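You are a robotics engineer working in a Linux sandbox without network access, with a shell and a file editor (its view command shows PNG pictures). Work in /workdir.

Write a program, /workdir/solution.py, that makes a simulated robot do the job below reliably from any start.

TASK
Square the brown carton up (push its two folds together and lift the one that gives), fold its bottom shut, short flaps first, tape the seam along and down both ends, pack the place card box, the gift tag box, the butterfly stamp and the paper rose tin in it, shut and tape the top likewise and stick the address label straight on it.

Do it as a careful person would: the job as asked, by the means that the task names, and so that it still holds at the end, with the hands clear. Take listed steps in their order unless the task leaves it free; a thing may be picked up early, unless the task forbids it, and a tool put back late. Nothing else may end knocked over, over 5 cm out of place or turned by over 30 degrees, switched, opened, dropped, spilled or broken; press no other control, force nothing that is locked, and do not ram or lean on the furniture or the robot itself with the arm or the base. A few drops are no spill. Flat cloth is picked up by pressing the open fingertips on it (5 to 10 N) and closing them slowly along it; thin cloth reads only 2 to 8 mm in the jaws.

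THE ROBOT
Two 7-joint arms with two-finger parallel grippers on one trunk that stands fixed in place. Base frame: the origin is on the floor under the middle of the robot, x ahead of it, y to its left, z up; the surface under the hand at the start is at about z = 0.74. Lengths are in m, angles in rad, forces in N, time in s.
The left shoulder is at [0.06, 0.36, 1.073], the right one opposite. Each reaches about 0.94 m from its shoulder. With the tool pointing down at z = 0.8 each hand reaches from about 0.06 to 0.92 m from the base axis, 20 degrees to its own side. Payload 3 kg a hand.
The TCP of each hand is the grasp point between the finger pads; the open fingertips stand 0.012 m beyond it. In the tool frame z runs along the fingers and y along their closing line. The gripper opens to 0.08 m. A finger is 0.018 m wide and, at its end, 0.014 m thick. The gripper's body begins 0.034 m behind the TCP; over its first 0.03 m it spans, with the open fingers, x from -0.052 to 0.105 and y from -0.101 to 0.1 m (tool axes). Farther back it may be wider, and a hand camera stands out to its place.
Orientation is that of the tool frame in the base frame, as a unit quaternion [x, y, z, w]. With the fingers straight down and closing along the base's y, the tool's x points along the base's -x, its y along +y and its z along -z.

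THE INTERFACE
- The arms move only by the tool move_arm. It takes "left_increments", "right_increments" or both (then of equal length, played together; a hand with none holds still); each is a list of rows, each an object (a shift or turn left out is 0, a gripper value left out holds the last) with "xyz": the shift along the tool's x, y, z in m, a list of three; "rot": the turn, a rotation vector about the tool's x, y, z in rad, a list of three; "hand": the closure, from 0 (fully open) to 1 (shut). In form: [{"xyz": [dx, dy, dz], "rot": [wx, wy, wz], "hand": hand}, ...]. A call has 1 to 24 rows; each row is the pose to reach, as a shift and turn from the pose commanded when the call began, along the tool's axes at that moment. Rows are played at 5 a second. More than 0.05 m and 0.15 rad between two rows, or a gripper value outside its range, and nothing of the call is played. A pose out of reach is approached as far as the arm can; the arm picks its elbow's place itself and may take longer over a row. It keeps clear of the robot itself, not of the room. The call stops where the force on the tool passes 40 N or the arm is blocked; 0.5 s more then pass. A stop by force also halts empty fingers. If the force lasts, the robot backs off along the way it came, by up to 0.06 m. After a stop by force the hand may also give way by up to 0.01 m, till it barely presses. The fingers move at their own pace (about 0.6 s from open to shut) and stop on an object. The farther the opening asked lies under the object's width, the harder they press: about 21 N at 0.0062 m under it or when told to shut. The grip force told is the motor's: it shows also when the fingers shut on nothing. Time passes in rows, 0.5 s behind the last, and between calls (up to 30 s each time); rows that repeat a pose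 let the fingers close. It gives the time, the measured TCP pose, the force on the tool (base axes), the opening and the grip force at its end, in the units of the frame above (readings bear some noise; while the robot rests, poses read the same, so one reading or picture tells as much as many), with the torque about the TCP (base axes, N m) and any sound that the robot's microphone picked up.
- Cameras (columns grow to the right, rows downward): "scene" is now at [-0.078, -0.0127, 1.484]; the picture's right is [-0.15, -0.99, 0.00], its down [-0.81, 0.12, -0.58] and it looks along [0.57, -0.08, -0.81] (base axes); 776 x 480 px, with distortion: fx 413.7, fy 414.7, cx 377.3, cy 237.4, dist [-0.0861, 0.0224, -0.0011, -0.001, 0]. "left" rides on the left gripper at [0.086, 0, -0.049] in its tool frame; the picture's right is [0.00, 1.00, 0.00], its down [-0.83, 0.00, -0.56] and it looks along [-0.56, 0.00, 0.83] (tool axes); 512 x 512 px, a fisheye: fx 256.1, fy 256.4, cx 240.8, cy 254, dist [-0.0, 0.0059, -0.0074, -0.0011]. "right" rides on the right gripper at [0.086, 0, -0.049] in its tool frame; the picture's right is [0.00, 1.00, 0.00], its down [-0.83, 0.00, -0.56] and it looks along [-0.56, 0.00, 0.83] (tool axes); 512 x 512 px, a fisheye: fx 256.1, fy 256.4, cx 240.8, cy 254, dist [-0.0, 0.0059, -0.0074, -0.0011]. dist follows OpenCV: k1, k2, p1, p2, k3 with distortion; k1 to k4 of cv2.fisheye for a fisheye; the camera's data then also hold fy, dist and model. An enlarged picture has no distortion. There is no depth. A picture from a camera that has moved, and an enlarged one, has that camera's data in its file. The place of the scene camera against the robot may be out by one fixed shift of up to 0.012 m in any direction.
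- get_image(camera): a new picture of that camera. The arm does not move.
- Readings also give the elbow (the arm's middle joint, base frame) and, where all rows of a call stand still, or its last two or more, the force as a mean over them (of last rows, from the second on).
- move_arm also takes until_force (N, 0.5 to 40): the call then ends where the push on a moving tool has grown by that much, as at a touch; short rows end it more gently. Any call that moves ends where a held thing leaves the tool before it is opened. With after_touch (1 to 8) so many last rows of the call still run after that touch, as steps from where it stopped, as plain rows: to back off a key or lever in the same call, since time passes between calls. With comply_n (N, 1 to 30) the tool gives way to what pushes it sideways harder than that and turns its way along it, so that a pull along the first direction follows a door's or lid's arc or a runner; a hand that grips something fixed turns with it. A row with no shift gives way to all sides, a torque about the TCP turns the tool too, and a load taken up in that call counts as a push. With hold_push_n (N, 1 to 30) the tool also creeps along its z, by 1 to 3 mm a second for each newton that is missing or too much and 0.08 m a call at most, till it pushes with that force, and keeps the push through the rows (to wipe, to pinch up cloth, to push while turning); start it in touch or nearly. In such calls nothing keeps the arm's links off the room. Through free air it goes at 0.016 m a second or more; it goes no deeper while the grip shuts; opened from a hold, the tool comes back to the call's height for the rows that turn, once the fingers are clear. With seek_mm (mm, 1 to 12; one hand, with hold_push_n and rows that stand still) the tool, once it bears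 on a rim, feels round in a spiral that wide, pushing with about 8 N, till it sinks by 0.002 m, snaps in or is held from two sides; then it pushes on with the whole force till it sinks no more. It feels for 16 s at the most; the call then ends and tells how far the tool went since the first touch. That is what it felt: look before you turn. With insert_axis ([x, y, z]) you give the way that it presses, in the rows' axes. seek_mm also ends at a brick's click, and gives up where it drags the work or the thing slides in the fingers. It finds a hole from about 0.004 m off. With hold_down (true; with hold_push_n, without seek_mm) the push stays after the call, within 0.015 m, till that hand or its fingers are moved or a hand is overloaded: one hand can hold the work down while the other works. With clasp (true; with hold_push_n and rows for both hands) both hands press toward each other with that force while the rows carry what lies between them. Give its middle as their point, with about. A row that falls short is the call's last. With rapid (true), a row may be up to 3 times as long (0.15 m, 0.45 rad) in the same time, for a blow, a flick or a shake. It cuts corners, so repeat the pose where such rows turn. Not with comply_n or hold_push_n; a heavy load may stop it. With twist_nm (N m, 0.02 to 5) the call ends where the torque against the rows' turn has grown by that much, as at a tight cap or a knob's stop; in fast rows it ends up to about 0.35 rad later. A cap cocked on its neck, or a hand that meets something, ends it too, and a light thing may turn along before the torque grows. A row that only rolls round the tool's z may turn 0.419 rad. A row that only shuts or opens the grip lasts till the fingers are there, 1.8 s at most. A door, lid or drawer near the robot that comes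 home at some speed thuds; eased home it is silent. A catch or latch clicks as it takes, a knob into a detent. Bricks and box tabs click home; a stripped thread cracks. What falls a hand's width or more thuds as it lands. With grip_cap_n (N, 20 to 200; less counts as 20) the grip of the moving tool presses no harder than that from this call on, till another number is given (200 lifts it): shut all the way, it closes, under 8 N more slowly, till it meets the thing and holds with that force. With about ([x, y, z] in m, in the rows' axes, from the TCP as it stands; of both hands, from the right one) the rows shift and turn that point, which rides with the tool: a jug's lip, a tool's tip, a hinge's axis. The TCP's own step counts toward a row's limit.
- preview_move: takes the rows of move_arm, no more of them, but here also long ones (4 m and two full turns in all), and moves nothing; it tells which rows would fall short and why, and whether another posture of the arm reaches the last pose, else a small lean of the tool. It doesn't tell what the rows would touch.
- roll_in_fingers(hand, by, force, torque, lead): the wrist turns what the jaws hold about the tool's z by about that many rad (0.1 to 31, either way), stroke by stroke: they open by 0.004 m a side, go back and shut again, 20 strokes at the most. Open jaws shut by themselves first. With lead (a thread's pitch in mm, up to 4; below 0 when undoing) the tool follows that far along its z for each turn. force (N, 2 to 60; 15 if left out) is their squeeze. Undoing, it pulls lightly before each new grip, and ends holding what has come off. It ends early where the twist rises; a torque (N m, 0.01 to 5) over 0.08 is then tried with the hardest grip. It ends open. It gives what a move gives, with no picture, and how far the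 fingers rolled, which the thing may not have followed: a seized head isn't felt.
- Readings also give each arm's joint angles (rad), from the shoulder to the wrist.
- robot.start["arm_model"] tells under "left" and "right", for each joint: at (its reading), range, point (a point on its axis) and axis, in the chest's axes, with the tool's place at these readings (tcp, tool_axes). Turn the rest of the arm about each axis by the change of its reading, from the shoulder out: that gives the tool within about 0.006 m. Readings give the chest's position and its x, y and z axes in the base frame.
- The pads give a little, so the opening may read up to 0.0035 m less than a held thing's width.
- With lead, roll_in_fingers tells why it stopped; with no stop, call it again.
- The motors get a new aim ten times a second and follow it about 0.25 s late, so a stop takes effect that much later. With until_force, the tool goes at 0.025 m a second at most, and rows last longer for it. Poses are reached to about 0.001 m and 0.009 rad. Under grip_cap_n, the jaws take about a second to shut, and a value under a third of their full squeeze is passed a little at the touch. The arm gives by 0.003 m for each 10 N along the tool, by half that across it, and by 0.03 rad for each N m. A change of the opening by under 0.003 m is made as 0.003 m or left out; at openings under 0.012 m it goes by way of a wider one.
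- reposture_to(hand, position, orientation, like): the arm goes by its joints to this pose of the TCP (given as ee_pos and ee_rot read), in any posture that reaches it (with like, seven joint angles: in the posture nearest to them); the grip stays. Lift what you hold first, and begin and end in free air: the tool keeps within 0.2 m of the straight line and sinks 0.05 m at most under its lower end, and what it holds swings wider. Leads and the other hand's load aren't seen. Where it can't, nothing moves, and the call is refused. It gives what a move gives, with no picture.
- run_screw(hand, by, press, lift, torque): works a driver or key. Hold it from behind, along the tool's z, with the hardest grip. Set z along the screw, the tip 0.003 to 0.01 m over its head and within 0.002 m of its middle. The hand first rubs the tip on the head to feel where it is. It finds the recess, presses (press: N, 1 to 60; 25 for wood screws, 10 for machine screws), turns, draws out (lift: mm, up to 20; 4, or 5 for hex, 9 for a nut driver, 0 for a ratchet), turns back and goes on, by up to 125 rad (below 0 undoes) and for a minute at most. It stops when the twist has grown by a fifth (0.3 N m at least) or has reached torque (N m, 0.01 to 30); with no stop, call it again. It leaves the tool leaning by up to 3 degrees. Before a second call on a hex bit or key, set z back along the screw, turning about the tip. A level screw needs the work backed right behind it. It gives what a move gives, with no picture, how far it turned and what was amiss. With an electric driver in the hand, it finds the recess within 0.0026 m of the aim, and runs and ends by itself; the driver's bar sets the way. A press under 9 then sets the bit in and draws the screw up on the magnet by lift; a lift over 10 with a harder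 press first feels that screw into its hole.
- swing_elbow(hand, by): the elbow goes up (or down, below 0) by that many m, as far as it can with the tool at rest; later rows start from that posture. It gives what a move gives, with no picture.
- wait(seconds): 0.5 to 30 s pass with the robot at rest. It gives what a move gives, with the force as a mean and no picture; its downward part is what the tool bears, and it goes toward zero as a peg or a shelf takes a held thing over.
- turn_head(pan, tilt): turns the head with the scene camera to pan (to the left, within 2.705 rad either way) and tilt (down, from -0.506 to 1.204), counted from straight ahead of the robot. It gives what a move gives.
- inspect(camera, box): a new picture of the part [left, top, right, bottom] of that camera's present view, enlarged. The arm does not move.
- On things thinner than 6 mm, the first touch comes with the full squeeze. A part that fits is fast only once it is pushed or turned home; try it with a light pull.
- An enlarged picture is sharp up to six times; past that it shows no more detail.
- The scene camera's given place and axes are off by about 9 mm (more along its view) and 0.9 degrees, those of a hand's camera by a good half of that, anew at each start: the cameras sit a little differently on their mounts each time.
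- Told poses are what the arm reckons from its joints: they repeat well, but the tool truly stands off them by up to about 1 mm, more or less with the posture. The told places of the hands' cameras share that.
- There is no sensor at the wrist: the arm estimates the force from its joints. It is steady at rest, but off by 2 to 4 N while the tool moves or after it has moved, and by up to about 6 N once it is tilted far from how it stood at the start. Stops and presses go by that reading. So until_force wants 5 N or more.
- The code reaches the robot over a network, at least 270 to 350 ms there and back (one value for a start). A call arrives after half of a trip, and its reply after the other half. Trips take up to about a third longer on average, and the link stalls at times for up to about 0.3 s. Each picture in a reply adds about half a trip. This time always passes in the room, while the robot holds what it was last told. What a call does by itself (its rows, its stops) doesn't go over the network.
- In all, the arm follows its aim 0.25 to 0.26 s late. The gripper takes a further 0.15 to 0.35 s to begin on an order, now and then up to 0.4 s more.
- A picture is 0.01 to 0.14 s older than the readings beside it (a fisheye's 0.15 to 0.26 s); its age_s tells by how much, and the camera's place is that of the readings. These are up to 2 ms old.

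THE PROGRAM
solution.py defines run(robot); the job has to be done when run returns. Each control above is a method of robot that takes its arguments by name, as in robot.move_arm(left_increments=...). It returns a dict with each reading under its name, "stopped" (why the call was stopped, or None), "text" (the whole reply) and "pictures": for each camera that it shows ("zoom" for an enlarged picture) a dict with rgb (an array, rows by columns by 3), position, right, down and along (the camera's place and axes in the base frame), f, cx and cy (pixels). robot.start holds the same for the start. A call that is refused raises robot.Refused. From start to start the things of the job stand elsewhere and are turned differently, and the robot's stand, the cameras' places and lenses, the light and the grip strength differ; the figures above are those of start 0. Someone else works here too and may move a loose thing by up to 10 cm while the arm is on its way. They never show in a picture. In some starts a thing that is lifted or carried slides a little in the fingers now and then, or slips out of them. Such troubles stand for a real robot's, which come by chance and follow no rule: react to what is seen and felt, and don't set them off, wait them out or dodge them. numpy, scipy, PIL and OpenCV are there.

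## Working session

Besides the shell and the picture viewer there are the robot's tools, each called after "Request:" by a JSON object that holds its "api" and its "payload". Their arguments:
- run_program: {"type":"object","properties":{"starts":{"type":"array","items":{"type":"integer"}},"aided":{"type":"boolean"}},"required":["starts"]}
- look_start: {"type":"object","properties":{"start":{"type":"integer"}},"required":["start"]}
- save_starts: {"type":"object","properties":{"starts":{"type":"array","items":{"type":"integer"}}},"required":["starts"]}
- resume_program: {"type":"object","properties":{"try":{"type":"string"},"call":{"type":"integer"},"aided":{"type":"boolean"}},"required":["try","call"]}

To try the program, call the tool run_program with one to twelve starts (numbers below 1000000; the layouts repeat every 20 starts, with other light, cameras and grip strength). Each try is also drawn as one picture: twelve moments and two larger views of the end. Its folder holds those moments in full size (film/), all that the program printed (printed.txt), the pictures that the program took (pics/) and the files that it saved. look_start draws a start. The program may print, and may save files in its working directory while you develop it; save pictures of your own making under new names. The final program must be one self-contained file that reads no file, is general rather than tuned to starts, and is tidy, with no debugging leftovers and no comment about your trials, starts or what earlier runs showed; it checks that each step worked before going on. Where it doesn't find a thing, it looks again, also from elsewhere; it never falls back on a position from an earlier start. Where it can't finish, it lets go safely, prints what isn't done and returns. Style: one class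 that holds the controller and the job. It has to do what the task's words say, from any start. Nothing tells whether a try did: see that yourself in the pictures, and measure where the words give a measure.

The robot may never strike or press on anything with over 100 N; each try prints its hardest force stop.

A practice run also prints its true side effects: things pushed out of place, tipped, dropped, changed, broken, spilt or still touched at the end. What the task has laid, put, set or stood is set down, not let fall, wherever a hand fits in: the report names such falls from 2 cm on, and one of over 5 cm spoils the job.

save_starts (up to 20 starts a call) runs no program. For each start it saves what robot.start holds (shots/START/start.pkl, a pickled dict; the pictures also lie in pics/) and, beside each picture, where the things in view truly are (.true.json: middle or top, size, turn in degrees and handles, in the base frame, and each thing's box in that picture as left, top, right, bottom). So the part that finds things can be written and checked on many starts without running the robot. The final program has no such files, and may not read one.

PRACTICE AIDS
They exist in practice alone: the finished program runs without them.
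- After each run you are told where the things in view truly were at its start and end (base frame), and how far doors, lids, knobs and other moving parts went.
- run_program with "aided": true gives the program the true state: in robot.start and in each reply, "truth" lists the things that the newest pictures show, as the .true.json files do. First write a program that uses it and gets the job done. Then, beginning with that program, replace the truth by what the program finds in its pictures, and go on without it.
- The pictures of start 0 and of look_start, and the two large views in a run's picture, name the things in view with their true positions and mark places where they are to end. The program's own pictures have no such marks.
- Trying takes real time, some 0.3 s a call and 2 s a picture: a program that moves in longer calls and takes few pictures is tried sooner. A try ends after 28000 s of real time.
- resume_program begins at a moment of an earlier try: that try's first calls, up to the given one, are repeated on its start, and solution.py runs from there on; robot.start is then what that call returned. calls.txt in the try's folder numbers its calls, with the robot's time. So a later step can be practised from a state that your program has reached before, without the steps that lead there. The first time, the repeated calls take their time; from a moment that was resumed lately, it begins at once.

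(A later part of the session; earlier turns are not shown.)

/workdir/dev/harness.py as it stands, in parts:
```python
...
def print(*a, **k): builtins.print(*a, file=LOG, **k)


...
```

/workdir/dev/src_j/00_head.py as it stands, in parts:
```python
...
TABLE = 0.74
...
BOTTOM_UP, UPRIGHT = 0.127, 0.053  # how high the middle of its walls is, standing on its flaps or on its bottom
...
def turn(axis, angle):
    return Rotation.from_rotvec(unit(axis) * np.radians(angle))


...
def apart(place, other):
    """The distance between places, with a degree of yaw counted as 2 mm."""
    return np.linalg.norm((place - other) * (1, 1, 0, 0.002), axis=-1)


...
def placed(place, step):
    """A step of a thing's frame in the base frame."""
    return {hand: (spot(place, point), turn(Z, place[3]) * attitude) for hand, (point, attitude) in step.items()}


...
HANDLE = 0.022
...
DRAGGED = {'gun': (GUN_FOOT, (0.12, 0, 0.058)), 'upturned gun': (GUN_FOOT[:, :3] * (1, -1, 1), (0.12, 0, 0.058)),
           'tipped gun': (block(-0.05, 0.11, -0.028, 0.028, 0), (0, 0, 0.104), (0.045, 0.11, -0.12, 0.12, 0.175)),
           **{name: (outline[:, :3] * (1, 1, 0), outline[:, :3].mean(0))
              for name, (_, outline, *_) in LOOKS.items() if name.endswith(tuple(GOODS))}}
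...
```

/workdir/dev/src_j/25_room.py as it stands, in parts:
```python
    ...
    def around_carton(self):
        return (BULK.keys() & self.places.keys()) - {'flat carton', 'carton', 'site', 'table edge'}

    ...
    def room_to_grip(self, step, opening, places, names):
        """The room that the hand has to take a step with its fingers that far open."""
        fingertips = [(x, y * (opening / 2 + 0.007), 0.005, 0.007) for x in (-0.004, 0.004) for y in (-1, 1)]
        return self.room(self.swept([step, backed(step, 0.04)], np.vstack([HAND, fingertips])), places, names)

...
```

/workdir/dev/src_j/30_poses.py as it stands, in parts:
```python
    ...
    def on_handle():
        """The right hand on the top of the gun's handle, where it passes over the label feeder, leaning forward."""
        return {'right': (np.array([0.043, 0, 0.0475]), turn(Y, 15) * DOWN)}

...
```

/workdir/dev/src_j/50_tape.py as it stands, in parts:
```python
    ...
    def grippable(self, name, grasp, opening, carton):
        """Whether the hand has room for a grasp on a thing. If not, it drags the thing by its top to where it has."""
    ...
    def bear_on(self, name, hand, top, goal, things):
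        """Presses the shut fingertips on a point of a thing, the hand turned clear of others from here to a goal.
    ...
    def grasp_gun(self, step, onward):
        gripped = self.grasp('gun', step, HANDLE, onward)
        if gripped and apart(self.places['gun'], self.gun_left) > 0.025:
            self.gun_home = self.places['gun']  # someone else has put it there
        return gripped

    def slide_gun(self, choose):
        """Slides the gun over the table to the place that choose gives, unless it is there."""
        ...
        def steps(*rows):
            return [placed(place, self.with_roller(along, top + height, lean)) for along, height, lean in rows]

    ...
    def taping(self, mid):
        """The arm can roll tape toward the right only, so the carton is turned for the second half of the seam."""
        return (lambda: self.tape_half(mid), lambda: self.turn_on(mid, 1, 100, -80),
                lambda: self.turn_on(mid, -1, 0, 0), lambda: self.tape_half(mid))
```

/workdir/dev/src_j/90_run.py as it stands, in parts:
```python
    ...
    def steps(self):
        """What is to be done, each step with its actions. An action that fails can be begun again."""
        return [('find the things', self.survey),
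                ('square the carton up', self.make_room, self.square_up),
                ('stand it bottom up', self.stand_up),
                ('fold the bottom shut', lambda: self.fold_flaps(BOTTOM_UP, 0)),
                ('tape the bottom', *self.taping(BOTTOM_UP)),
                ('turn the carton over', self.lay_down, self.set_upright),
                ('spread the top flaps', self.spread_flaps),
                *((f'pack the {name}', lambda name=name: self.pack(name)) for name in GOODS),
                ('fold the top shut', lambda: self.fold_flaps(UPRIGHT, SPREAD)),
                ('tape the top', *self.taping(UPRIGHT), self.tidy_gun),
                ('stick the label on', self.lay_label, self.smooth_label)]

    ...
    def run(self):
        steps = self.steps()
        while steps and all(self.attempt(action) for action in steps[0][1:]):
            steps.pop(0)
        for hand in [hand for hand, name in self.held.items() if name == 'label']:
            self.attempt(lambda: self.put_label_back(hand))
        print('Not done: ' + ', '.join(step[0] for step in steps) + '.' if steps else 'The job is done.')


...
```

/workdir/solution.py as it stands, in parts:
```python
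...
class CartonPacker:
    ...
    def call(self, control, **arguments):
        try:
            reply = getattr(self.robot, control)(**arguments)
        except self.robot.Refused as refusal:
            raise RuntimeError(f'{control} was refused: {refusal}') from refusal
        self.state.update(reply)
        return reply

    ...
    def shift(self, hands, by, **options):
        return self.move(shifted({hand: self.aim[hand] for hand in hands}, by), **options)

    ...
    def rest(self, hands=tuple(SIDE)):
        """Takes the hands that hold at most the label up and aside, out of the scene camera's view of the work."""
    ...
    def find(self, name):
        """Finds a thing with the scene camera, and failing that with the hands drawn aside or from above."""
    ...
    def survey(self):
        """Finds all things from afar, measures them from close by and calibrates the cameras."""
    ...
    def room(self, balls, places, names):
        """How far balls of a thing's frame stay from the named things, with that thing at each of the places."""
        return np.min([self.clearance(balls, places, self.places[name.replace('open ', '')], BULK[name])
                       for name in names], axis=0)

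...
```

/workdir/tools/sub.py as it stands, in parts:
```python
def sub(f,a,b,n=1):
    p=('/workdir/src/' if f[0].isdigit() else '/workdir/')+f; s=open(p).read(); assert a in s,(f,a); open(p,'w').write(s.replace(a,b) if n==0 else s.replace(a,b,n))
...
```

```bash
cd /workdir; ls runs/168_start410/pics | grep png | tail -14 | tr '\n' ' '; echo; ls runs/168_start419/pics | grep png | tail -44 | tr '\n' ' '; echo; tail -38 runs/168_start410/calls.txt | tr '\n' ';'; python3 tools/mont.py /tmp/a.png 4 0.6 $(ls runs/168_start410/pics/*.png | tail -11) runs/168_start410/film/11*.png; cat src/50_tape.py
```

```text
120_zoom.png 123_right.png 128_zoom.png 131_zoom.png 134_right.png 138_right.png 149_scene.png 150_zoom.png 153_scene.png 155_right.png 164_scene.png 165_zoom.png 168_scene.png 170_right.png 
474_right.png 477_zoom.png 481_zoom.png 495_zoom.png 498_zoom.png 510_zoom.png 513_right.png 517_zoom.png 521_zoom.png 524_right.png 527_right.png 557_scene.png 558_zoom.png 560_right.png 566_right.png 572_right.png 578_right.png 585_right.png 591_right.png 600_scene.png 601_zoom.png 604_right.png 607_zoom.png 608_zoom.png 610_right.png 616_right.png 622_right.png 628_right.png 635_right.png 641_right.png 649_zoom.png 652_right.png 658_right.png 664_right.png 670_right.png 677_right.png 683_right.png 691_zoom.png 694_right.png 700_right.png 706_right.png 712_right.png 719_right.png 725_right.png 
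108 268.1 s get_image;109 270.6 s move_arm;110 272.7 s move_arm;111 277.0 s move_arm;112 278.9 s move_arm;113 281.3 s move_arm;114 284.3 s move_arm;115 287.5 s reposture_to;116 292.3 s reposture_to;117 293.5 s move_arm;118 293.9 s get_image;119 299.0 s inspect;120 301.6 s move_arm;121 302.7 s move_arm;122 303.1 s get_image;123 306.9 s move_arm;124 307.3 s get_image;125 309.7 s move_arm;126 311.9 s reposture_to;127 313.1 s move_arm;128 315.0 s move_arm;129 316.9 s move_arm;130 318.3 s move_arm;131 319.8 s move_arm;132 320.1 s get_image;133 325.2 s inspect;134 327.1 s move_arm;135 328.2 s move_arm;136 328.6 s get_image;137 332.5 s move_arm;138 333.0 s get_image;139 335.4 s move_arm;140 337.6 s reposture_to;141 338.7 s move_arm;142 340.7 s move_arm;143 342.6 s move_arm;144 344.1 s move_arm;145 345.2 s move_arm;    # ------------------------------------------------------------------ the tape

    def sight(self, name, step, height, gap, onward, slack=1):
        """Hovers over a step onto a thing. Tells whether the hand's camera shows the thing where it was.

        With more slack, less of it has to show and it may be farther off."""
        (hand,), place = step, self.places[name]
        self.hover(place, step, height, gap, onward)
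        if self.see(name, self.look(hand), shown=1 / slack):
            return apart(self.places[name], place) < 0.012 * slack
        self.rest()
        self.find(name)
        return False

    def grasp(self, name, step, width, onward=(), spare=0.022, tolerance=0.008):
        """Takes a step onto a thing and grips it. Gives up if the thing is elsewhere than it was."""
        (hand,), opening, before = step, width + spare, backed(step, 0.04)
        if not self.sight(name, step, 0.09, opening, onward):
            return False
        place = self.places[name]
        self.play(place, before)
        seen = self.play(place, step, pace=0.005, until_force=14) and self.see(name, self.look(hand), shown=0.7)
        off, self.places[name] = apart(self.places[name], place), place
        if seen and off < tolerance:
            self.grip(hand, 0)
            if abs(self.gap(hand) - width) < 0.006:
                return True
            self.grip(hand, opening)
        self.play(place, before, pace=0.01)
        return False

    def grippable(self, name, grasp, opening, carton):
        """Whether the hand has room for a grasp on a thing. If not, it drags the thing by its top to where it has."""
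        (hand,), place, (foot, top) = grasp, self.places[name], DRAGGED[name]
        things = {*self.around_carton(), carton} - {name, self.stray, 'board'}
        places = self.grid(place, np.arange(-18, 19) * 0.007, np.arange(-18, 19) * 0.007, 0)
        room, way = self.room_to_grip(grasp, opening, places, things), apart(places, place)
        if room[way.argmin()] > -0.001:
            return True
        level = self.on_board(places) if place[2] > TABLE else self.room_to_slide(foot, place, places, ['board'])
        room = np.min([room, level, self.room_to_slide(foot, place, places, things),
                       self.room(np.array([(*top[:2], -0.01, 0.02)]), places, ['table edge'])], axis=0)
        goal = self.roomiest(places, room, 0.1 * way + self.cramp([grasp], places, 0.3) / 4)
        if self.bear_on(name, hand, top, goal, things):
            self.shift([hand], (goal - self.places[name])[:3], pace=0.005)
            self.places[name] = np.append(goal[:3], self.places[name][3])
            self.shift([hand], 0.03 * Z, pace=0.01)
        return False

    def bear_on(self, name, hand, top, goal, things):
        """Presses the shut fingertips on a point of a thing, the hand turned clear of others from here to a goal.

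        Gives up if the thing is elsewhere than it was."""
        def merit(yaw, tilt):
            step = self.on_top(hand, top, yaw - place[3], tilt)
            room = min(*self.room(self.swept([step]), ends, things), 0.012,
                       *self.clearance(self.swept([step]), ends[:1], place, DRAGGED[name][2:]))
            return room - np.hypot(yaw / 4, tilt) / 8000 - self.cramp([step], ends, 0.28).max() / 4, yaw, tilt

        place = self.places[name]
        ends = np.array([place, goal])
        _, yaw, tilt = max(merit(yaw, tilt) for yaw in range(-180, 180, 20) for tilt in (-55, -40, -20, 0, 20, 35))
        step = self.on_top(hand, top, yaw - place[3], tilt)
        if not self.sight(name, step, 0.09, 0, [placed(goal, step)], slack=2):
            return False
        self.play(self.places[name], shifted(step, 0.006 * Z), pace=0.005, until_force=10)
        self.press(hand, -Z, 10, 0.025)
        return True

    def gun_stand(self, steps, *others, home=None, work=np.zeros((0, 4))):
        """The nearest place for the gun, or the one nearest to home, with room for steps on it and for other work."""
        gun, things = self.places['gun'], {*self.around_carton(), *others} - {'gun'}
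        places = self.grid(gun, np.arange(-26, 27) * 0.005, np.arange(-16, 17) * 0.005, np.arange(-2, 3) * 6)
        way = apart(places, gun)
        room = np.min([self.room_to_slide(GUN_FOOT, gun, places, things), self.room(self.swept(steps), places, things),
                       self.room(self.swept([self.on_handle()]), places, things) + (way == 0),
                       self.room(self.beads(disc(0, 0, 0.02, 0)), places, ['table edge']),
                       self.room_left('gun', places, work)], axis=0)
        strain = 0.05 * way + self.cramp(steps, places, GUN_SPAN) / 4
        merit = np.minimum(room, 0.012) - (strain if home is None else apart(places, home) / 5)
        return gun if merit[way.argmin()] > merit.max() - 0.004 else places[merit.argmax()]

    def grasp_gun(self, step, onward):
        gripped = self.grasp('gun', step, HANDLE, onward)
        if gripped and apart(self.places['gun'], self.gun_left) > 0.025:
            self.gun_home = self.places['gun']  # someone else has put it there
        return gripped

    def slide_gun(self, choose):
        """Slides the gun over the table to the place that choose gives, unless it is there."""
        for _ in range(6):
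            goal, step = choose(), self.on_handle()
            if apart(goal, self.places['gun']) == 0:
                return
            if self.grasp_gun(step, [placed(goal, step)]):
                self.play(goal, step, pace=0.006)
                self.grip('right', 2 * HANDLE)
                self.places['gun'] = self.gun_left = goal
                self.shift(['right'], 0.03 * Z)
                return
        raise RuntimeError('the gun could not be moved')

    def over_gun(self, place, other):
        """The lowest step over the gun's place from which it can swing to another step and meet nothing."""
        (point, attitude), things = self.at_gun(*GUN_HELD)['right'], self.around_carton() - {'gun'}
        corners = np.vstack([block(*part[:4], z, count=3)[:, :3] for part in BULK['gun'] for z in (0, part[4])])
        balls = np.vstack([self.beads(attitude.inv().apply(corners - point)), HAND])
        for height in (0.12, 0.16, 0.2, 0.24):
            step = placed(place, {'right': (point + height * Z, attitude)})
            way = [{'right': blend(step['right'], other['right'], share)} for share in np.linspace(0, 1, 11)]
            if self.room(self.swept(way, balls), np.zeros((1, 4)), things)[0] > 0.025:
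                break
        return step

    def take_gun(self, goal):
        """Picks the gun up and carries it to a step."""
        step = self.at_gun(*GUN_HELD)
        for _ in range(6):
            self.slide_gun(lambda: self.gun_stand([step], 'site', 'carton'))
            if self.grasp_gun(step, [self.over_gun(self.places['gun'], goal), goal]):
                self.held['right'], self.gun_left = 'gun', self.places['gun']
                self.shift(['right'], 0.04 * Z, pace=0.008)
                return self.move(self.over_gun(self.places['gun'], goal), goal)
        raise RuntimeError('the gun could not be gripped')

    def put_gun_down(self):
        place, step = self.gun_left, self.at_gun(*GUN_HELD)
        if self.lowering:
            self.carry('right', *self.lowering[:2])
            self.move(*self.lowering[2:], pace=0.012)
        else:
            self.carry('right', self.over_gun(place, self.aim), placed(place, shifted(step, 0.05 * Z)))
            self.play(place, shifted(step, -0.002 * Z), pace=0.0025, until_force=14)
        del self.held['right']
        self.places['gun'], self.lowering = place, None
        self.grip('right', 2 * HANDLE)
        self.move(backed({'right': self.aim['right']}, 0.06), pace=0.02)

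    def ground_gun(self):
        """Lowers a gun that sits too badly in the fingers to be carried, and lays it on its plate beside the carton."""
        _, flat = self.at_gun(*GUN_HELD)['right']
        yaw = np.degrees(np.arctan2(*(self.aim['right'][1] * flat.inv()).apply(X)[1::-1]))
        self.shift(['right'], (0.05, -0.03, 0), pace=0.005, until_force=12)
        self.shift(['right'], (TABLE + 0.11 - self.aim['right'][0][2]) * Z, pace=0.005, until_force=12)
        self.move({'right': (self.aim['right'][0], turn(Z, yaw) * flat)}, until_force=12, roughly=True)
        self.lose('right', 'gun')
        self.grip('right', 0.08)
        self.move(backed({'right': self.aim['right']}, 0.06), pace=0.02, roughly=True)

    def topple_gun(self):
        """Pulls a gun that stands on its roll over by the rim: onto its plate, unless the other side has more room."""
        place, things = self.places['tipped gun'], {*self.around_carton(), 'carton'} - {'gun'}
        lies = self.beads(block(-0.05, 0.12, -0.05, 0.05, 0.03))
        side = max((-1, 1), key=lambda side: side / -50 + min(
            self.room(lies, within(place, (0, side * 0.08, 0, 0))[None], [*things, 'table edge'])[0], 0))
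        top = np.array(DRAGGED['tipped gun'][1])
        if self.bear_on('tipped gun', 'right', top + side * 0.022 * Y, within(place, (0, side * 0.07, 0, 0)), things):
            arc = [turn(heading(place[3]), -side * angle).apply(top) - top for angle in (12, 24, 36)]
            self.move(*(shifted({'right': self.aim['right']}, way) for way in arc), pace=0.005, until_force=20)
            self.shift(['right'], 0.05 * Z, pace=0.01)
        self.rest()

    def right_gun(self, name):
        """Leaves the fallen gun if it lies well near its stand; else slides it there, or lifts it if it has to."""
        place, stand, things = self.places[name], self.gun_left, {*self.around_carton(), 'carton'} - {'gun'}
        free = abs(place[3] - stand[3]) < 70 and self.room_to_slide(GUN_FOOT, place, stand[None], things)[0] > 0
        if name == 'gun' and apart(place, stand) < 0.06:
            self.gun_left = place
        elif name == 'gun' and free:
            self.gun_left = place
            self.slide_gun(lambda: stand)
            self.rest()
        else:
            self.retrieve_gun(name)

    def retrieve_gun(self, name):
        """Lifts the fallen gun by its butt, so that it hangs nose down, and lays it right side up near its stand."""
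        def plan(facing):
            step = shifted(self.at_butt(facing), -DROOP * Z * (name != 'gun'))
            laid = facing if name == 'gun' else -facing
            arc = [self.at_butt(laid, angle) for angle in range(80, -1, -8)]
            self.places['gun'] = self.gun_left
            goal = self.gun_stand(arc[::2], 'carton')
            merit = sum(min(self.room(self.swept([end]), there, things)[0], 0.01) - self.cramp([end], there, 0.3)[0]
                        for end, there in ((step, place[None]), (arc[-1], goal[None])))
            return merit, facing, step, goal, course(goal, [self.hanging(laid, 0), shifted(arc[0], 0.03 * Z), *arc])

        things = {*self.around_carton(), 'carton'} - {'gun'}
        for _ in range(5):
            place = self.places[name]
            _, facing, step, goal, lowering = max(plan(1), plan(-1))
            self.places['gun'] = self.places[name] = place
            lifted, plumb = course(place, [self.hanging(facing, HANG), self.hanging(facing, 0)])
            way = [lifted, plumb, *self.swivel(plumb, lowering[0])]
            if (self.grippable(name, step, 2 * HANDLE, 'carton')
                    and self.grasp(name, step, HANDLE, way + lowering, tolerance=0.035)):
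                self.held['right'], self.gun_left, self.lowering = 'gun', goal, lowering
                self.move(lifted, pace=0.012)
                self.move(*way[1:], pace=0.02)
                self.put_gun_down()
                self.rest()
                self.gun_left = self.find('gun')
                return
        raise RuntimeError('the fallen gun could not be gripped')

    @staticmethod
    def swivel(start, end):
        """Steps between two of the right hand, which points down, that turn it the way round that its wrist allows."""
        (point, attitude), (goal, _) = start['right'], end['right']
        first, last = (np.degrees(np.arctan2(*step['right'][1].apply(X)[1::-1])) for step in (start, end))
        angle = wrap(last - 280) - wrap(first - 280)
        return [{'right': (point + share * (goal - point), turn(Z, share * angle) * attitude)}
                for share in (0.33, 0.67)]

    def tidy_gun(self):
        """Brings the gun back to where it belongs."""
        for _ in range(2):
            if apart(self.find('gun'), self.gun_home) > 0.025:
                self.slide_gun(lambda: self.gun_stand([self.on_handle()], 'carton', home=self.gun_home))
                self.rest()

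    def hold_shut(self, mid):
        """Presses the long flaps down with the left hand, on the half of the seam that is not taped next."""
        top = mid + LID
        place = self.approach('carton', self.on_seam(top), 0.11, 0.08)
        self.play(place, self.on_seam(top + 0.06), pace=0.012)
        self.play(place, self.on_seam(top + 0.008), pace=0.005, gap=0.06)
        self.held['left'], self.shapes = 'flaps', standing(mid, 90)
        self.see('carton', self.look('scene', place), 0.03, shown=0.5)
        self.shapes = standing(mid, 42) + standing(mid, 90)

    def release_flaps(self):
        del self.held['left']
        self.shift(['left'], 0.06 * Z, pace=0.01)

    def stroke(self, top):
        """Rolls tape from the middle of the seam to its right end and on down the end wall."""
        def steps(*rows):
            return [placed(place, self.with_roller(along, top + height, lean)) for along, height, lean in rows]

        def roll(*rows, pace):
            self.move(*steps(*rows), pace=pace)

        place = self.places['carton']
        self.take_gun(shifted(*steps((0.17, 0.08, 45)), 0.07 * X))  # well in from the table's edge
        whole = steps((-0.012, 0.04, 30), (-0.012, 0, 30), (0.111, 0, 50), (0.125, 0, 80), (0.118, -0.06, 80),
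                      (0.21, 0.04, 55))
        self.prepare('right', self.aim['right'], whole, most=0.8)
        roll((-0.012, 0.04, 30), pace=0.045)
        roll((-0.012, 0.017, 30), pace=0.006)
        level = 0.017 - self.press('right', -Z, 7.5, 0.025)
        roll((0.04, level, 35), (0.08, level, 43), (0.111, level, 50), pace=0.01)
        roll((0.119, level + 0.001, 65), (0.125, level, 80), (0.129, level - 0.004, 80), (0.129, level - 0.011, 80),
             pace=0.004)
        wall = 0.129 - self.press('right', heading(place[3] + 90), 6, 0.022)
        roll((wall, level - 0.06, 80), (wall, level - 0.06, 80), (wall + 0.01, level - 0.06, 80), pace=0.005)
        roll((0.17, -0.03, 72), (0.21, 0.04, 55), pace=0.02)

    def taped(self, top):
        """Whether the tape, which is redder than the card, covers the right half of the seam and runs down the end."""
        self.hover(self.places['carton'], {'right': (np.array([0, -0.15, top]), frame(-Z, -Y))}, 0.1, 0.08)
        picture = self.look('right')
        if not self.see('carton', picture):
            return False
        rgb = cv2.GaussianBlur(picture['rgb'].astype(np.float32), (0, 0), 1) / picture['white']
        redness = np.log((rgb[..., 0] + 0.02) / (rgb[..., 1] + 0.02))
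        line = np.array([(0, -y, top) for y in np.arange(0, 0.106, 0.005)]
                        + [(0, -END, top - depth) for depth in np.arange(0.012, 0.046, 0.004)])
        tints = {x: self.sample(picture, redness, spot(self.places['carton'], line + x * X))
                 for x in (-0.042, -0.011, 0.011, 0.042)}
        lead = np.minimum(tints[-0.011] - tints[-0.042], tints[0.011] - tints[0.042])
        return median_filter(lead, 3).min() > 0.06

    def tape_half(self, mid):
        for _ in range(3):
            if self.taped(mid + LID):
                return self.leave(self.places['carton'], standing(mid, 90), 0)
            self.rest()
            self.fetch(mid)
            self.hold_shut(mid)
            self.stroke(mid + LID)
            self.put_gun_down()
            self.release_flaps()
            self.rest(['left'])
        raise RuntimeError('the tape does not hold')

    def taping(self, mid):
        """The arm can roll tape toward the right only, so the carton is turned for the second half of the seam."""
        return (lambda: self.tape_half(mid), lambda: self.turn_on(mid, 1, 100, -80),
                lambda: self.turn_on(mid, -1, 0, 0), lambda: self.tape_half(mid))
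```

View /tmp/a.png

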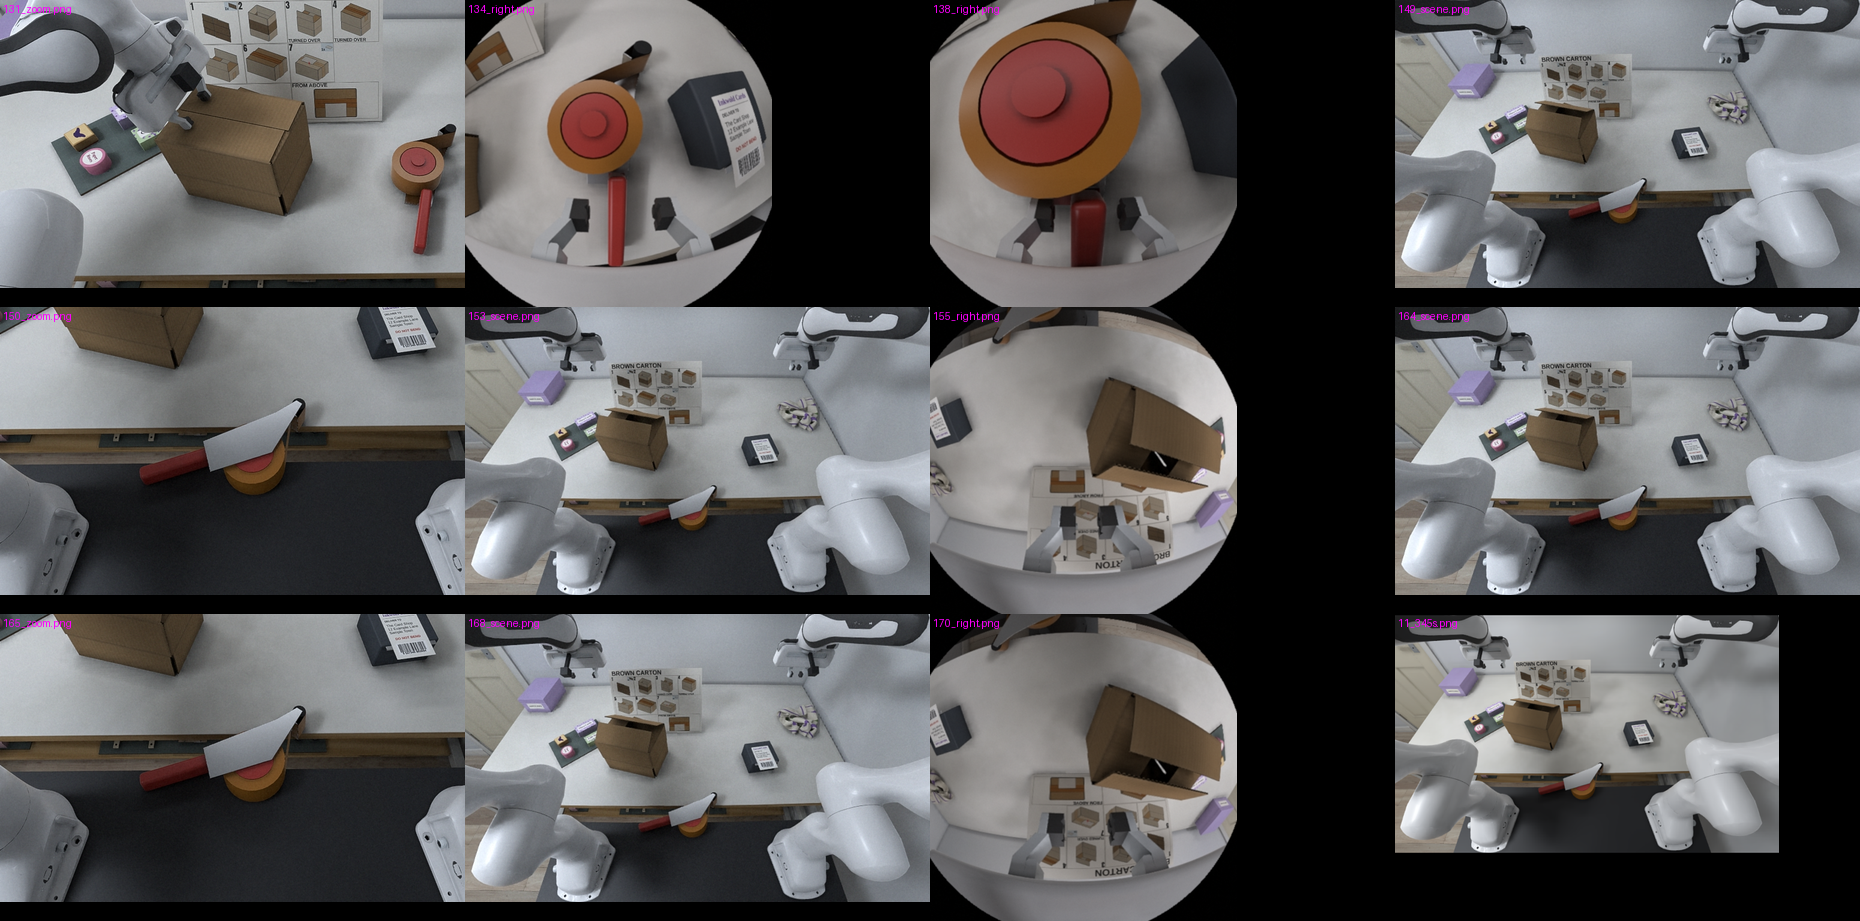

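```bash
cd /workdir; python3 tools/mont.py /tmp/b.png 5 0.5 $(ls runs/168_start419/pics/*.png | tail -25); grep -n "def find_stray" -A62 src/22_find.py | cut -d- -f2-
```

```text
105:    def find_stray(self):
        """Finds what has slipped out of a hand and puts it right, so that it can be gripped again."""
        if self.stray == 'gun':
            self.right_gun(self.fallen_gun())
        else:
            self.find_good()
        self.stray = None

    def calibrate_hand(self, hand, earlier):
        """Finds how a hand's camera sits on its mount from the open fingers' pads, which stay dark in two pictures."""
        picture = self.relative(self.look(hand), *self.pose(hand))
        picture['rgb'] = np.maximum(picture['rgb'], earlier['rgb'])
        place, score = self.fit(picture, LOOKS['finger pads'], np.zeros(4), (0.014, 0.011, 0.014, 0), 0.001)
        if score < 0.6:
            raise RuntimeError(f'the {hand} finger pads do not show')
        self.mounts[hand] = (self.mounts[hand][0] - place[:3], Rotation.identity())

    def calibrate_scene(self, names):
        """Shifts and turns the scene camera until it shows these things where the hands' cameras found them."""
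        picture, true, shown = self.look('scene'), [], []
        for name in names:
            place, score = self.fit(picture, LOOKS[name], self.places[name], (0.04, 0.04, 0, 3), 0.005)
            if score >= SEARCH[name][1]:
                points = LOOKS[name][1][::4, :3] if name not in GOODS else [(0, 0, GOODS[name][2])] * 3
                true.append(spot(self.places[name], points))
                shown.append(self.project(picture, spot(place, points)))

        def misses(mount):
            moved = {**picture, **{axis: Rotation.from_rotvec(mount[3:]).apply(picture[axis]) for axis in AXES},
                     'position': picture['position'] + mount[:3]}
            return np.append(self.project(moved, np.vstack(true)) - np.hstack(shown), mount / 0.012)

        mount = least_squares(misses, np.zeros(6), x_scale=0.01, loss='soft_l1').x
        self.mounts['scene'] = (mount[:3], Rotation.from_rotvec(mount[3:]))

    def sweep(self):
        """Finds all things in one picture of the scene, each where it belongs beside the flat carton."""
        picture, missing = self.look('scene'), []
        self.places['flat carton'] = np.array([0.5, 0.1, TABLE, 0])
        for name, beside, offset, reach in (
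                ('flat carton', 'flat carton', (0, 0, 0), 0.3), ('gun', 'flat carton', (-0.05, -0.38, 0), 0.2),
                ('feeder', 'flat carton', (0, -0.56, 0), 0.22), ('board', 'flat carton', (0.07, 0.33, 0), 0.2),
                ('leaflet', 'flat carton', (0.24, -0.05, 0), 0.16), ('table edge', 'flat carton', (-0.17, 0, 0), 0.1),
                *((name, 'board', (0, 0, BOARD), 0.2) for name in GOODS)):
            self.places[name] = np.append(self.places[beside][:3] + offset, 0)
            if not self.see(name, picture, reach):
                missing.append(name)
        self.places['label'] = max((self.fit(picture, LOOKS['label'], self.places['feeder'] + (0, 0, 0, quarter),
                                             (0.02, 0.02, 0, 12), 0.005) for quarter in (-90, 0, 90)),
                                   key=lambda found: found[1])[0]
        return missing

    def survey(self):
        """Finds all things from afar, measures them from close by and calibrates the cameras."""
        self.call('turn_head', pan=0.0, tilt=0.95)
        self.rest()
        missing = self.sweep()
        for name in missing:
            self.find(name)
        earlier = {hand: self.look(hand) for hand in SIDE}
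        views = {**self.view('left', 'board'), **self.view('right', 'gun')}
        self.move({hand: (np.append(point[:2], 1.08), DOWN) for hand, (point, _) in views.items()}, views, gap=0.08)
        measured = []
```

View /tmp/b.png

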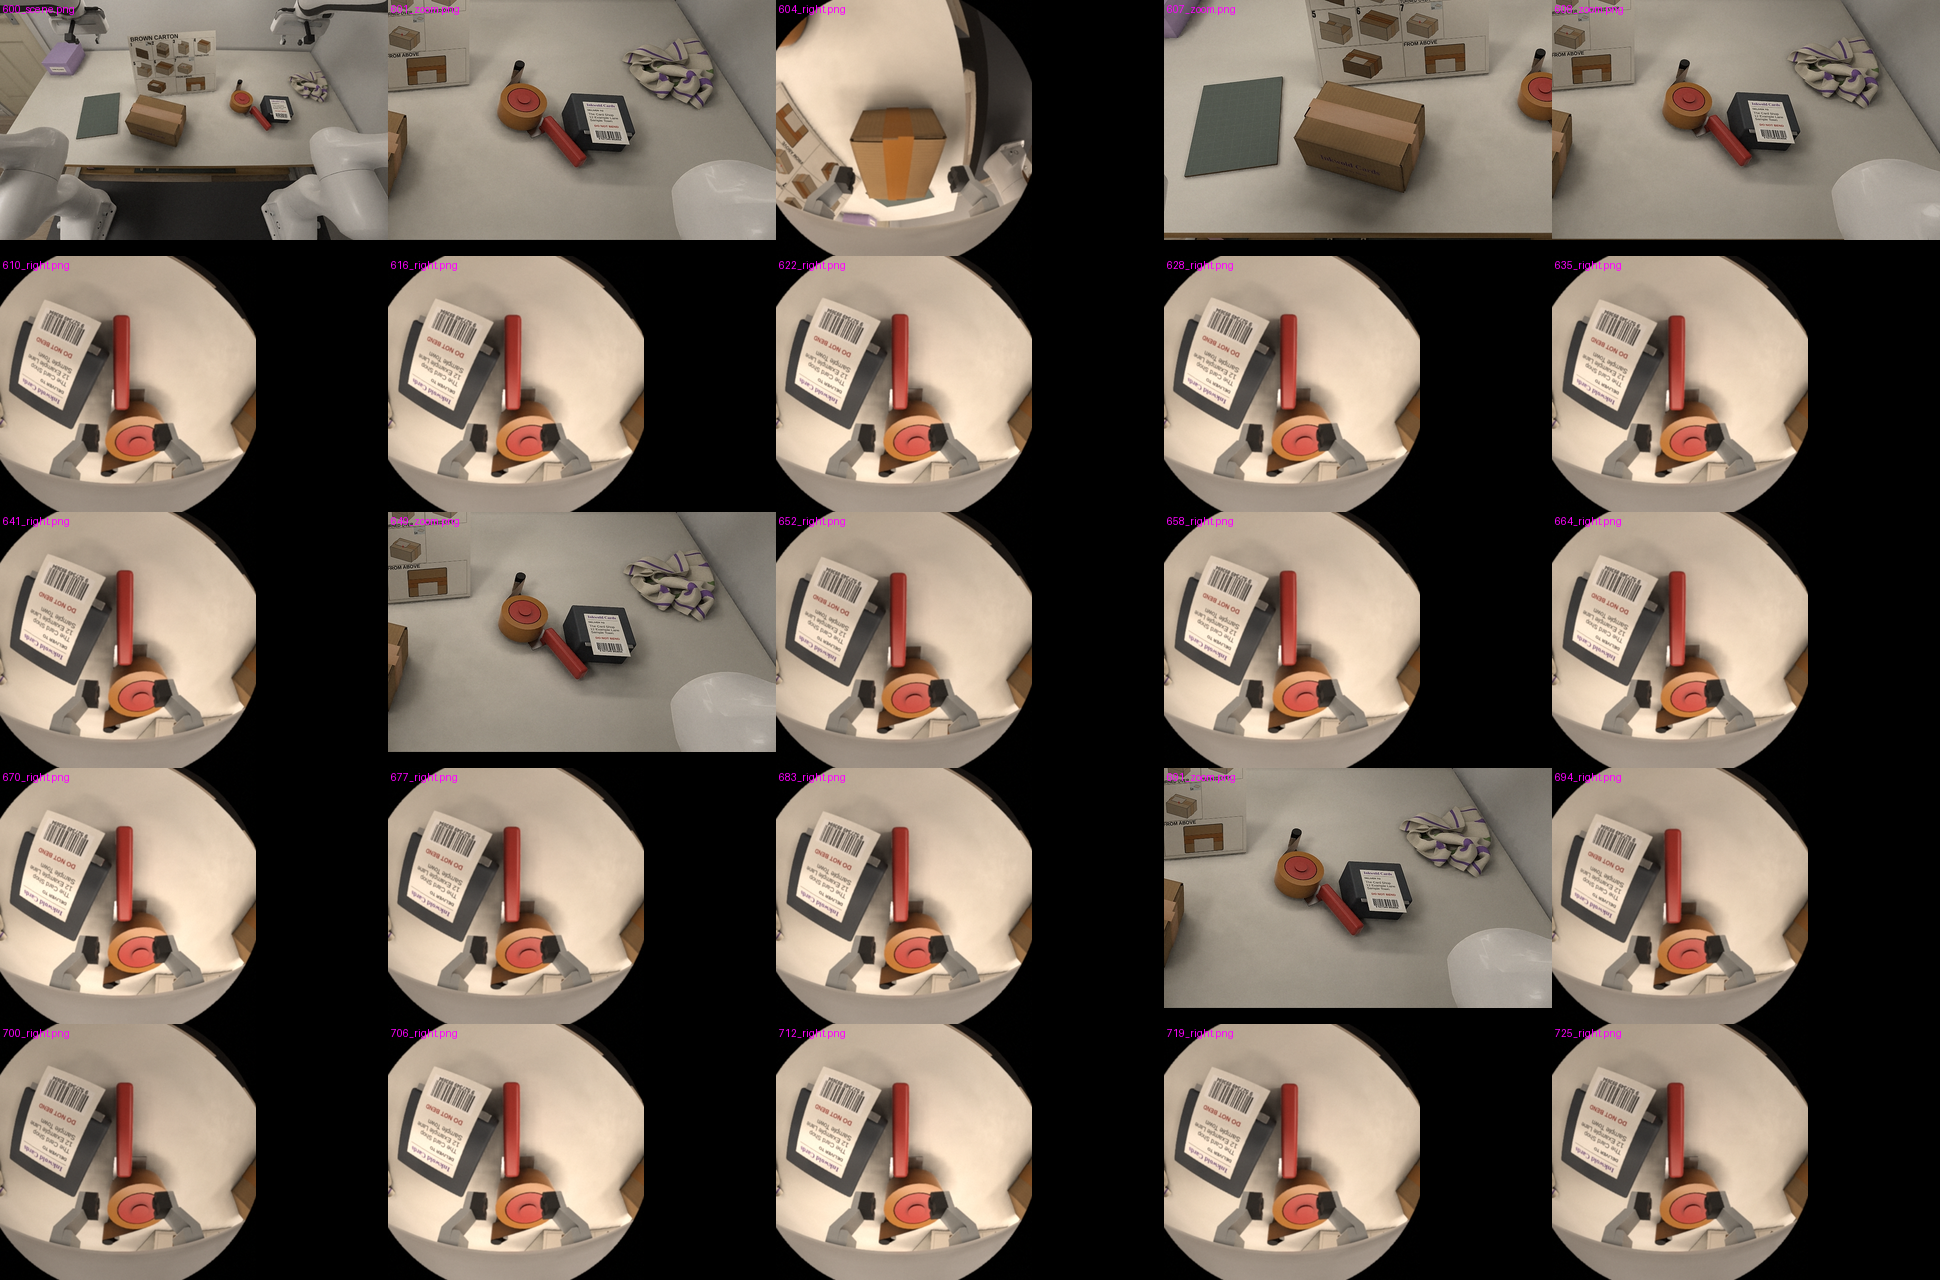

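```bash
cd /workdir; grep -n "def around_carton" -A5 src/25_room.py; grep -n "def room_to_grip" -A10 src/25_room.py; grep -n "def on_handle" -A5 src/30_poses.py; grep -n "^DRAGGED" -A6 src/00_head.py; python3 - <<'EOF'
exec(open('/workdir/tools/sub.py').read())
sub('50_tape.py','''        for _ in range(6):
            goal, step = choose(), self.on_handle()
            if apart(goal, self.places['gun']) == 0:
                return
            if self.grasp_gun(step, [placed(goal, step)]):
''','''        carton = 'carton' if 'carton' in self.places else 'flat carton'
        for attempt in range(6):
            goal, step = choose(), self.on_handle()
            if apart(goal, self.places['gun']) == 0:
                return
            if attempt and not self.grippable('gun', step, 2 * HANDLE, carton):
                self.gun_left = self.places['gun']
            elif self.grasp_gun(step, [placed(goal, step)]):
''')
sub('90_run.py','''('tape the top', *self.taping(UPRIGHT), self.tidy_gun),
''','''('tape the top', *self.taping(UPRIGHT)),
                ('put the gun back', self.tidy_gun),
''')
sub('90_run.py','''        steps = self.steps()
        while steps and all(self.attempt(action) for action in steps[0][1:]):
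            steps.pop(0)
''','''        undone = []
        for step, *actions in self.steps():
            may_go_on = undone in ([], ['put the gun back'])
            if not (may_go_on and all(self.attempt(action) for action in actions)):
                undone.append(step)
''')
sub('90_run.py',"print('Not done: ' + ', '.join(step[0] for step in steps) + '.' if steps else 'The job is done.')","print('Not done: ' + ', '.join(undone) + '.' if undone else 'The job is done.')")
EOF
python3 tools/build.py final; cp solution.py dev/final_k.py; cat >> solution.py <<'EOF'

def run(robot):
    s = CartonPacker(robot)
    s.survey()
    def true(tag):
        r = s.call('get_image', camera='scene')
        print(tag, np.round(s.places['gun'], 3), [(t['name'], t['centre'], t['yaw']) for t in r['truth'] if 'gun' in t['name'] or 'feeder' in t['name']])
        return [t for t in r['truth'] if 'gun' in t['name']][0]
    t = true('start'); home = s.places['gun'].copy()
    off = turn(Z, -t['yaw']).apply(home[:3] - (*t['centre'][:2], TABLE)); dyaw = home[3] - t['yaw']
    goal = np.append(np.array([0.524, -0.284, TABLE]) + turn(Z, 25).apply(off), 25 + dyaw)
    near = goal + (0.0, 0.06, 0, 0)
    s.slide_gun(lambda: near)
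    things = s.around_carton() - {'gun', 'board'}
    s.bear_on('gun', 'right', DRAGGED['gun'][1], goal, things)
    s.shift(['right'], (goal - s.places['gun'])[:3], pace=0.005); s.shift(['right'], 0.03 * Z, pace=0.01)
    s.places['gun'] = goal; s.rest(); s.gun_left = s.find('gun'); true('beside feeder')
    print('room', s.room_to_grip(s.on_handle(), 2 * HANDLE, s.places['gun'][None], things))
    print(s.attempt(lambda: s.slide_gun(lambda: home))); s.rest(); true('end'); print(s.gun_home)
EOF
```

```text
13:    def around_carton(self):
14-        return (BULK.keys() & self.places.keys()) - {'flat carton', 'carton', 'site', 'table edge'}
15-
16-    def clearance(self, balls, places, there, blocks):
17-        """How far balls that are put at each of the places stay from blocks: 0.03 at most, below 0 if they overlap."""
18-        if len(places) > BATCH:
40:    def room_to_grip(self, step, opening, places, names):
41-        """The room that the hand has to take a step with its fingers that far open."""
42-        fingertips = [(x, y * (opening / 2 + 0.007), 0.005, 0.007) for x in (-0.004, 0.004) for y in (-1, 1)]
43-        return self.room(self.swept([step, backed(step, 0.04)], np.vstack([HAND, fingertips])), places, names)
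44-
45-    def on_board(self, places):
46-        """How far the places are in from the board's edge."""
47-        return -self.room(UNDERFOOT, places, ['board'])
48-
49-    def room_left(self, name, places, balls):
50-        """How far balls of the base frame stay from a thing if that is put at each of the places."""
96:    def on_handle():
97-        """The right hand on the top of the gun's handle, where it passes over the label feeder, leaning forward."""
98-        return {'right': (np.array([0.043, 0, 0.0475]), turn(Y, 15) * DOWN)}
99-
100-    @staticmethod
101-    def at_butt(facing, angle=0):
295:DRAGGED = {'gun': (GUN_FOOT, (0.12, 0, 0.058)), 'upturned gun': (GUN_FOOT[:, :3] * (1, -1, 1), (0.12, 0, 0.058)),
296-           'tipped gun': (block(-0.05, 0.11, -0.028, 0.028, 0), (0, 0, 0.104), (0.045, 0.11, -0.12, 0.12, 0.175)),
297-           **{name: (outline[:, :3] * (1, 1, 0), outline[:, :3].mean(0))
298-              for name, (_, outline, *_) in LOOKS.items() if name.endswith(tuple(GOODS))}}
299-# The hand and the wrist as balls (x, y, z, radius) in the tool frame.
300-HAND = np.array([(0, y, 0, 0.012) for y in (-0.025, 0.025)]
301-                + [(0, y, z, 0.026) for y in (-0.08, -0.04, 0, 0.04, 0.08) for z in (-0.057, -0.084)]
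```

Request:
{"api": "run_program", "payload": {"starts": [419], "aided": true}}

```text
start 419: the program ran to its end; ended at 280 s after 158 calls; force stops 0; side effects: none; picture: runs/169_start419/film.png
truly, at the start (base frame, m): brown carton middle [0.356, 0.149, 0.742], turned -85.0 degrees; place card box middle [0.442, 0.388, 0.762], turned 100.0 degrees; brown carton inside top [0.312, 0.146, 0.818], turned -85.0 degrees; gift tag box middle [0.423, 0.48, 0.76], turned 100.0 degrees; butterfly stamp middle [0.572, 0.41, 0.759], turned 105.0 degrees; paper rose tin middle [0.556, 0.502, 0.762], turned 100.0 degrees; address label middle [0.469, -0.418, 0.815], turned -94.0 degrees; order board middle [0.495, 0.445, 0.743], turned 100.0 degrees; brown carton back wall middle [0.369, 0.0, 0.751], turned to 178.0 degrees (shut 90.0, open 0.0); brown carton back top flap middle [0.457, 0.008, 0.751], turned to 0.0 degrees (shut 90.0, open 0.0); brown carton left top flap middle [0.438, 0.192, 0.748], turned to 0.0 degrees (shut 90.0, open 0.0); brown carton front top flap middle [0.445, 0.157, 0.742], turned to 0.0 degrees (shut 90.0, open 0.0); brown carton left wall middle [0.353, 0.184, 0.748], turned to 2.0 degrees (shut 90.0, open 0.0); brown carton back bottom flap middle [0.28, -0.007, 0.751], turned to 0.0 degrees (shut 90.0, open 0.0); brown carton front bottom flap middle [0.268, 0.142, 0.742], turned to 0.0 degrees (shut 90.0, open 0.0); brown carton left bottom flap middle [0.268, 0.177, 0.748], turned to 0.0 degrees (shut 90.0, open 0.0)
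truly, at the end (base frame, m): brown carton middle [0.356, 0.149, 0.742], turned -85.0 degrees; place card box middle [0.442, 0.388, 0.762], turned 100.0 degrees; brown carton inside top [0.312, 0.146, 0.818], turned -85.0 degrees; gift tag box middle [0.423, 0.48, 0.76], turned 100.0 degrees; butterfly stamp middle [0.572, 0.41, 0.759], turned 105.0 degrees; paper rose tin middle [0.556, 0.502, 0.762], turned 100.0 degrees; address label middle [0.469, -0.418, 0.815], turned -94.0 degrees; label feeder middle [0.495, -0.42, 0.777], turned -94.0 degrees; order board middle [0.495, 0.445, 0.743], turned 100.0 degrees; red parcel tape gun middle [0.401, -0.23, 0.769], turned 0.0 degrees; brown carton left top flap middle [0.438, 0.192, 0.748], turned to 0.0 degrees (shut 90.0, open 0.0); carton leaflet middle [0.722, 0.074, 0.873], turned -83.0 degrees; tea towel middle [0.695, -0.685, 0.756], its own corners [[0.67, -0.613, 0.741], [0.567, -0.709, 0.741], [0.812, -0.739, 0.744], [0.743, -0.57, 0.742]], 28% lying open; brown carton front top flap middle [0.445, 0.157, 0.742], turned to 0.0 degrees (shut 90.0, open 0.0)
truly, parts that move: brown carton back wall turns from 90 (shut) to 0 (open) degrees: 178 at the start, 178 to 178 on the way, 178 at the end; brown carton back top flap turns from 90 (shut) to 0 (open) degrees: 0 at the start, 0 to 0 on the way, 0 at the end; brown carton left top flap turns from 90 (shut) to 0 (open) degrees: 0 at the start, 0 to 0 on the way, 0 at the end; brown carton front top flap turns from 90 (shut) to 0 (open) degrees: 0 at the start, 0 to 0 on the way, 0 at the end; brown carton left wall turns from 90 (shut) to 0 (open) degrees: 2 at the start, 2 to 2 on the way, 2 at the end; brown carton back bottom flap turns from 90 (shut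) to 0 (open) degrees: 0 at the start, 0 to 0 on the way, 0 at the end; brown carton front bottom flap turns from 90 (shut) to 0 (open) degrees: 0 at the start, 0 to 0 on the way, 0 at the end; brown carton left bottom flap turns from 90 (shut) to 0 (open) degrees: 0 at the start, 0 to 0 on the way, 0 at the end
start [ 0.31  -0.248  0.74   0.108] [('label feeder', [0.495, -0.42, 0.777], -94.0), ('red parcel tape gun', [0.402, -0.231, 0.769], 0.0)]
beside feeder [ 0.449 -0.34   0.74  26.732] [('label feeder', [0.495, -0.42, 0.777], -94.0), ('red parcel tape gun', [0.525, -0.283, 0.769], 26.0)]
room [-0.00044223]
Trouble: the gun could not be moved.
Trouble: the gun could not be moved.
True
end [ 0.31  -0.248  0.74   0.108] [('label feeder', [0.495, -0.42, 0.777], -94.0), ('red parcel tape gun', [0.401, -0.23, 0.769], 0.0)]
[ 0.31016537 -0.24786662  0.74        0.10826001]
```

```bash
cd /workdir; cp dev/final_j.py solution.py; cat runs/169_start419/printed.txt | cut -c1-300; ls runs/169_start419/pics | grep png | tr '\n' ' '
```

```text
start [ 0.31  -0.248  0.74   0.108] [('label feeder', [0.495, -0.42, 0.777], -94.0), ('red parcel tape gun', [0.402, -0.231, 0.769], 0.0)]
beside feeder [ 0.449 -0.34   0.74  26.732] [('label feeder', [0.495, -0.42, 0.777], -94.0), ('red parcel tape gun', [0.525, -0.283, 0.769], 26.0)]
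room [-0.00044223]
Trouble: the gun could not be moved.
Trouble: the gun could not be moved.
True
end [ 0.31  -0.248  0.74   0.108] [('label feeder', [0.495, -0.42, 0.777], -94.0), ('red parcel tape gun', [0.401, -0.23, 0.769], 0.0)]
[ 0.31016537 -0.24786662  0.74        0.10826001]
000_left.png 000_right.png 000_scene.png 008_scene.png 009_left.png 010_right.png 013_left.png 014_left.png 015_right.png 016_right.png 019_right.png 024_scene.png 025_scene.png 026_scene.png 030_right.png 033_right.png 043_right.png 057_zoom.png 058_scene.png 060_right.png 068_right.png 077_right.png 084_right.png 091_right.png 099_right.png 110_right.png 117_right.png 125_right.png 132_right.png 139_right.png 146_right.png 156_right.png 163_right.png 170_right.png 177_right.png 181_right.png 190_scene.png 
```

```bash
cd /workdir; python3 - <<'EOF'
exec(open('/workdir/tools/sub.py').read())
sub('50_tape.py','def grippable(self, name, grasp, opening, carton):','def grippable(self, name, grasp, opening, carton, least=-0.001):')
sub('50_tape.py','if room[way.argmin()] > -0.001:','if room[way.argmin()] > least:')
sub('50_tape.py',"if attempt and not self.grippable('gun', step, 2 * HANDLE, carton):","if attempt in (2, 4) and not self.grippable('gun', step, 2 * HANDLE, carton, least=0.005):")
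sub('50_tape.py','''        """Slides the gun over the table to the place that choose gives, unless it is there."""''','''        """Slides the gun over the table to the place that choose gives, unless it is there.

        If the hand keeps failing to get at the handle, the gun is first dragged clear of its neighbours."""''')
EOF
tail -n +$(($(wc -l < dev/final_k.py)+1)) runs/169_start419/solution.py > dev/probe_g.py; python3 tools/build.py final; cp solution.py dev/final_k.py; awk 'length>120' solution.py | wc -l; cat dev/probe_g.py >> solution.py; head -3 dev/probe_g.py
```

```text
0

def run(robot):
    s = CartonPacker(robot)
```

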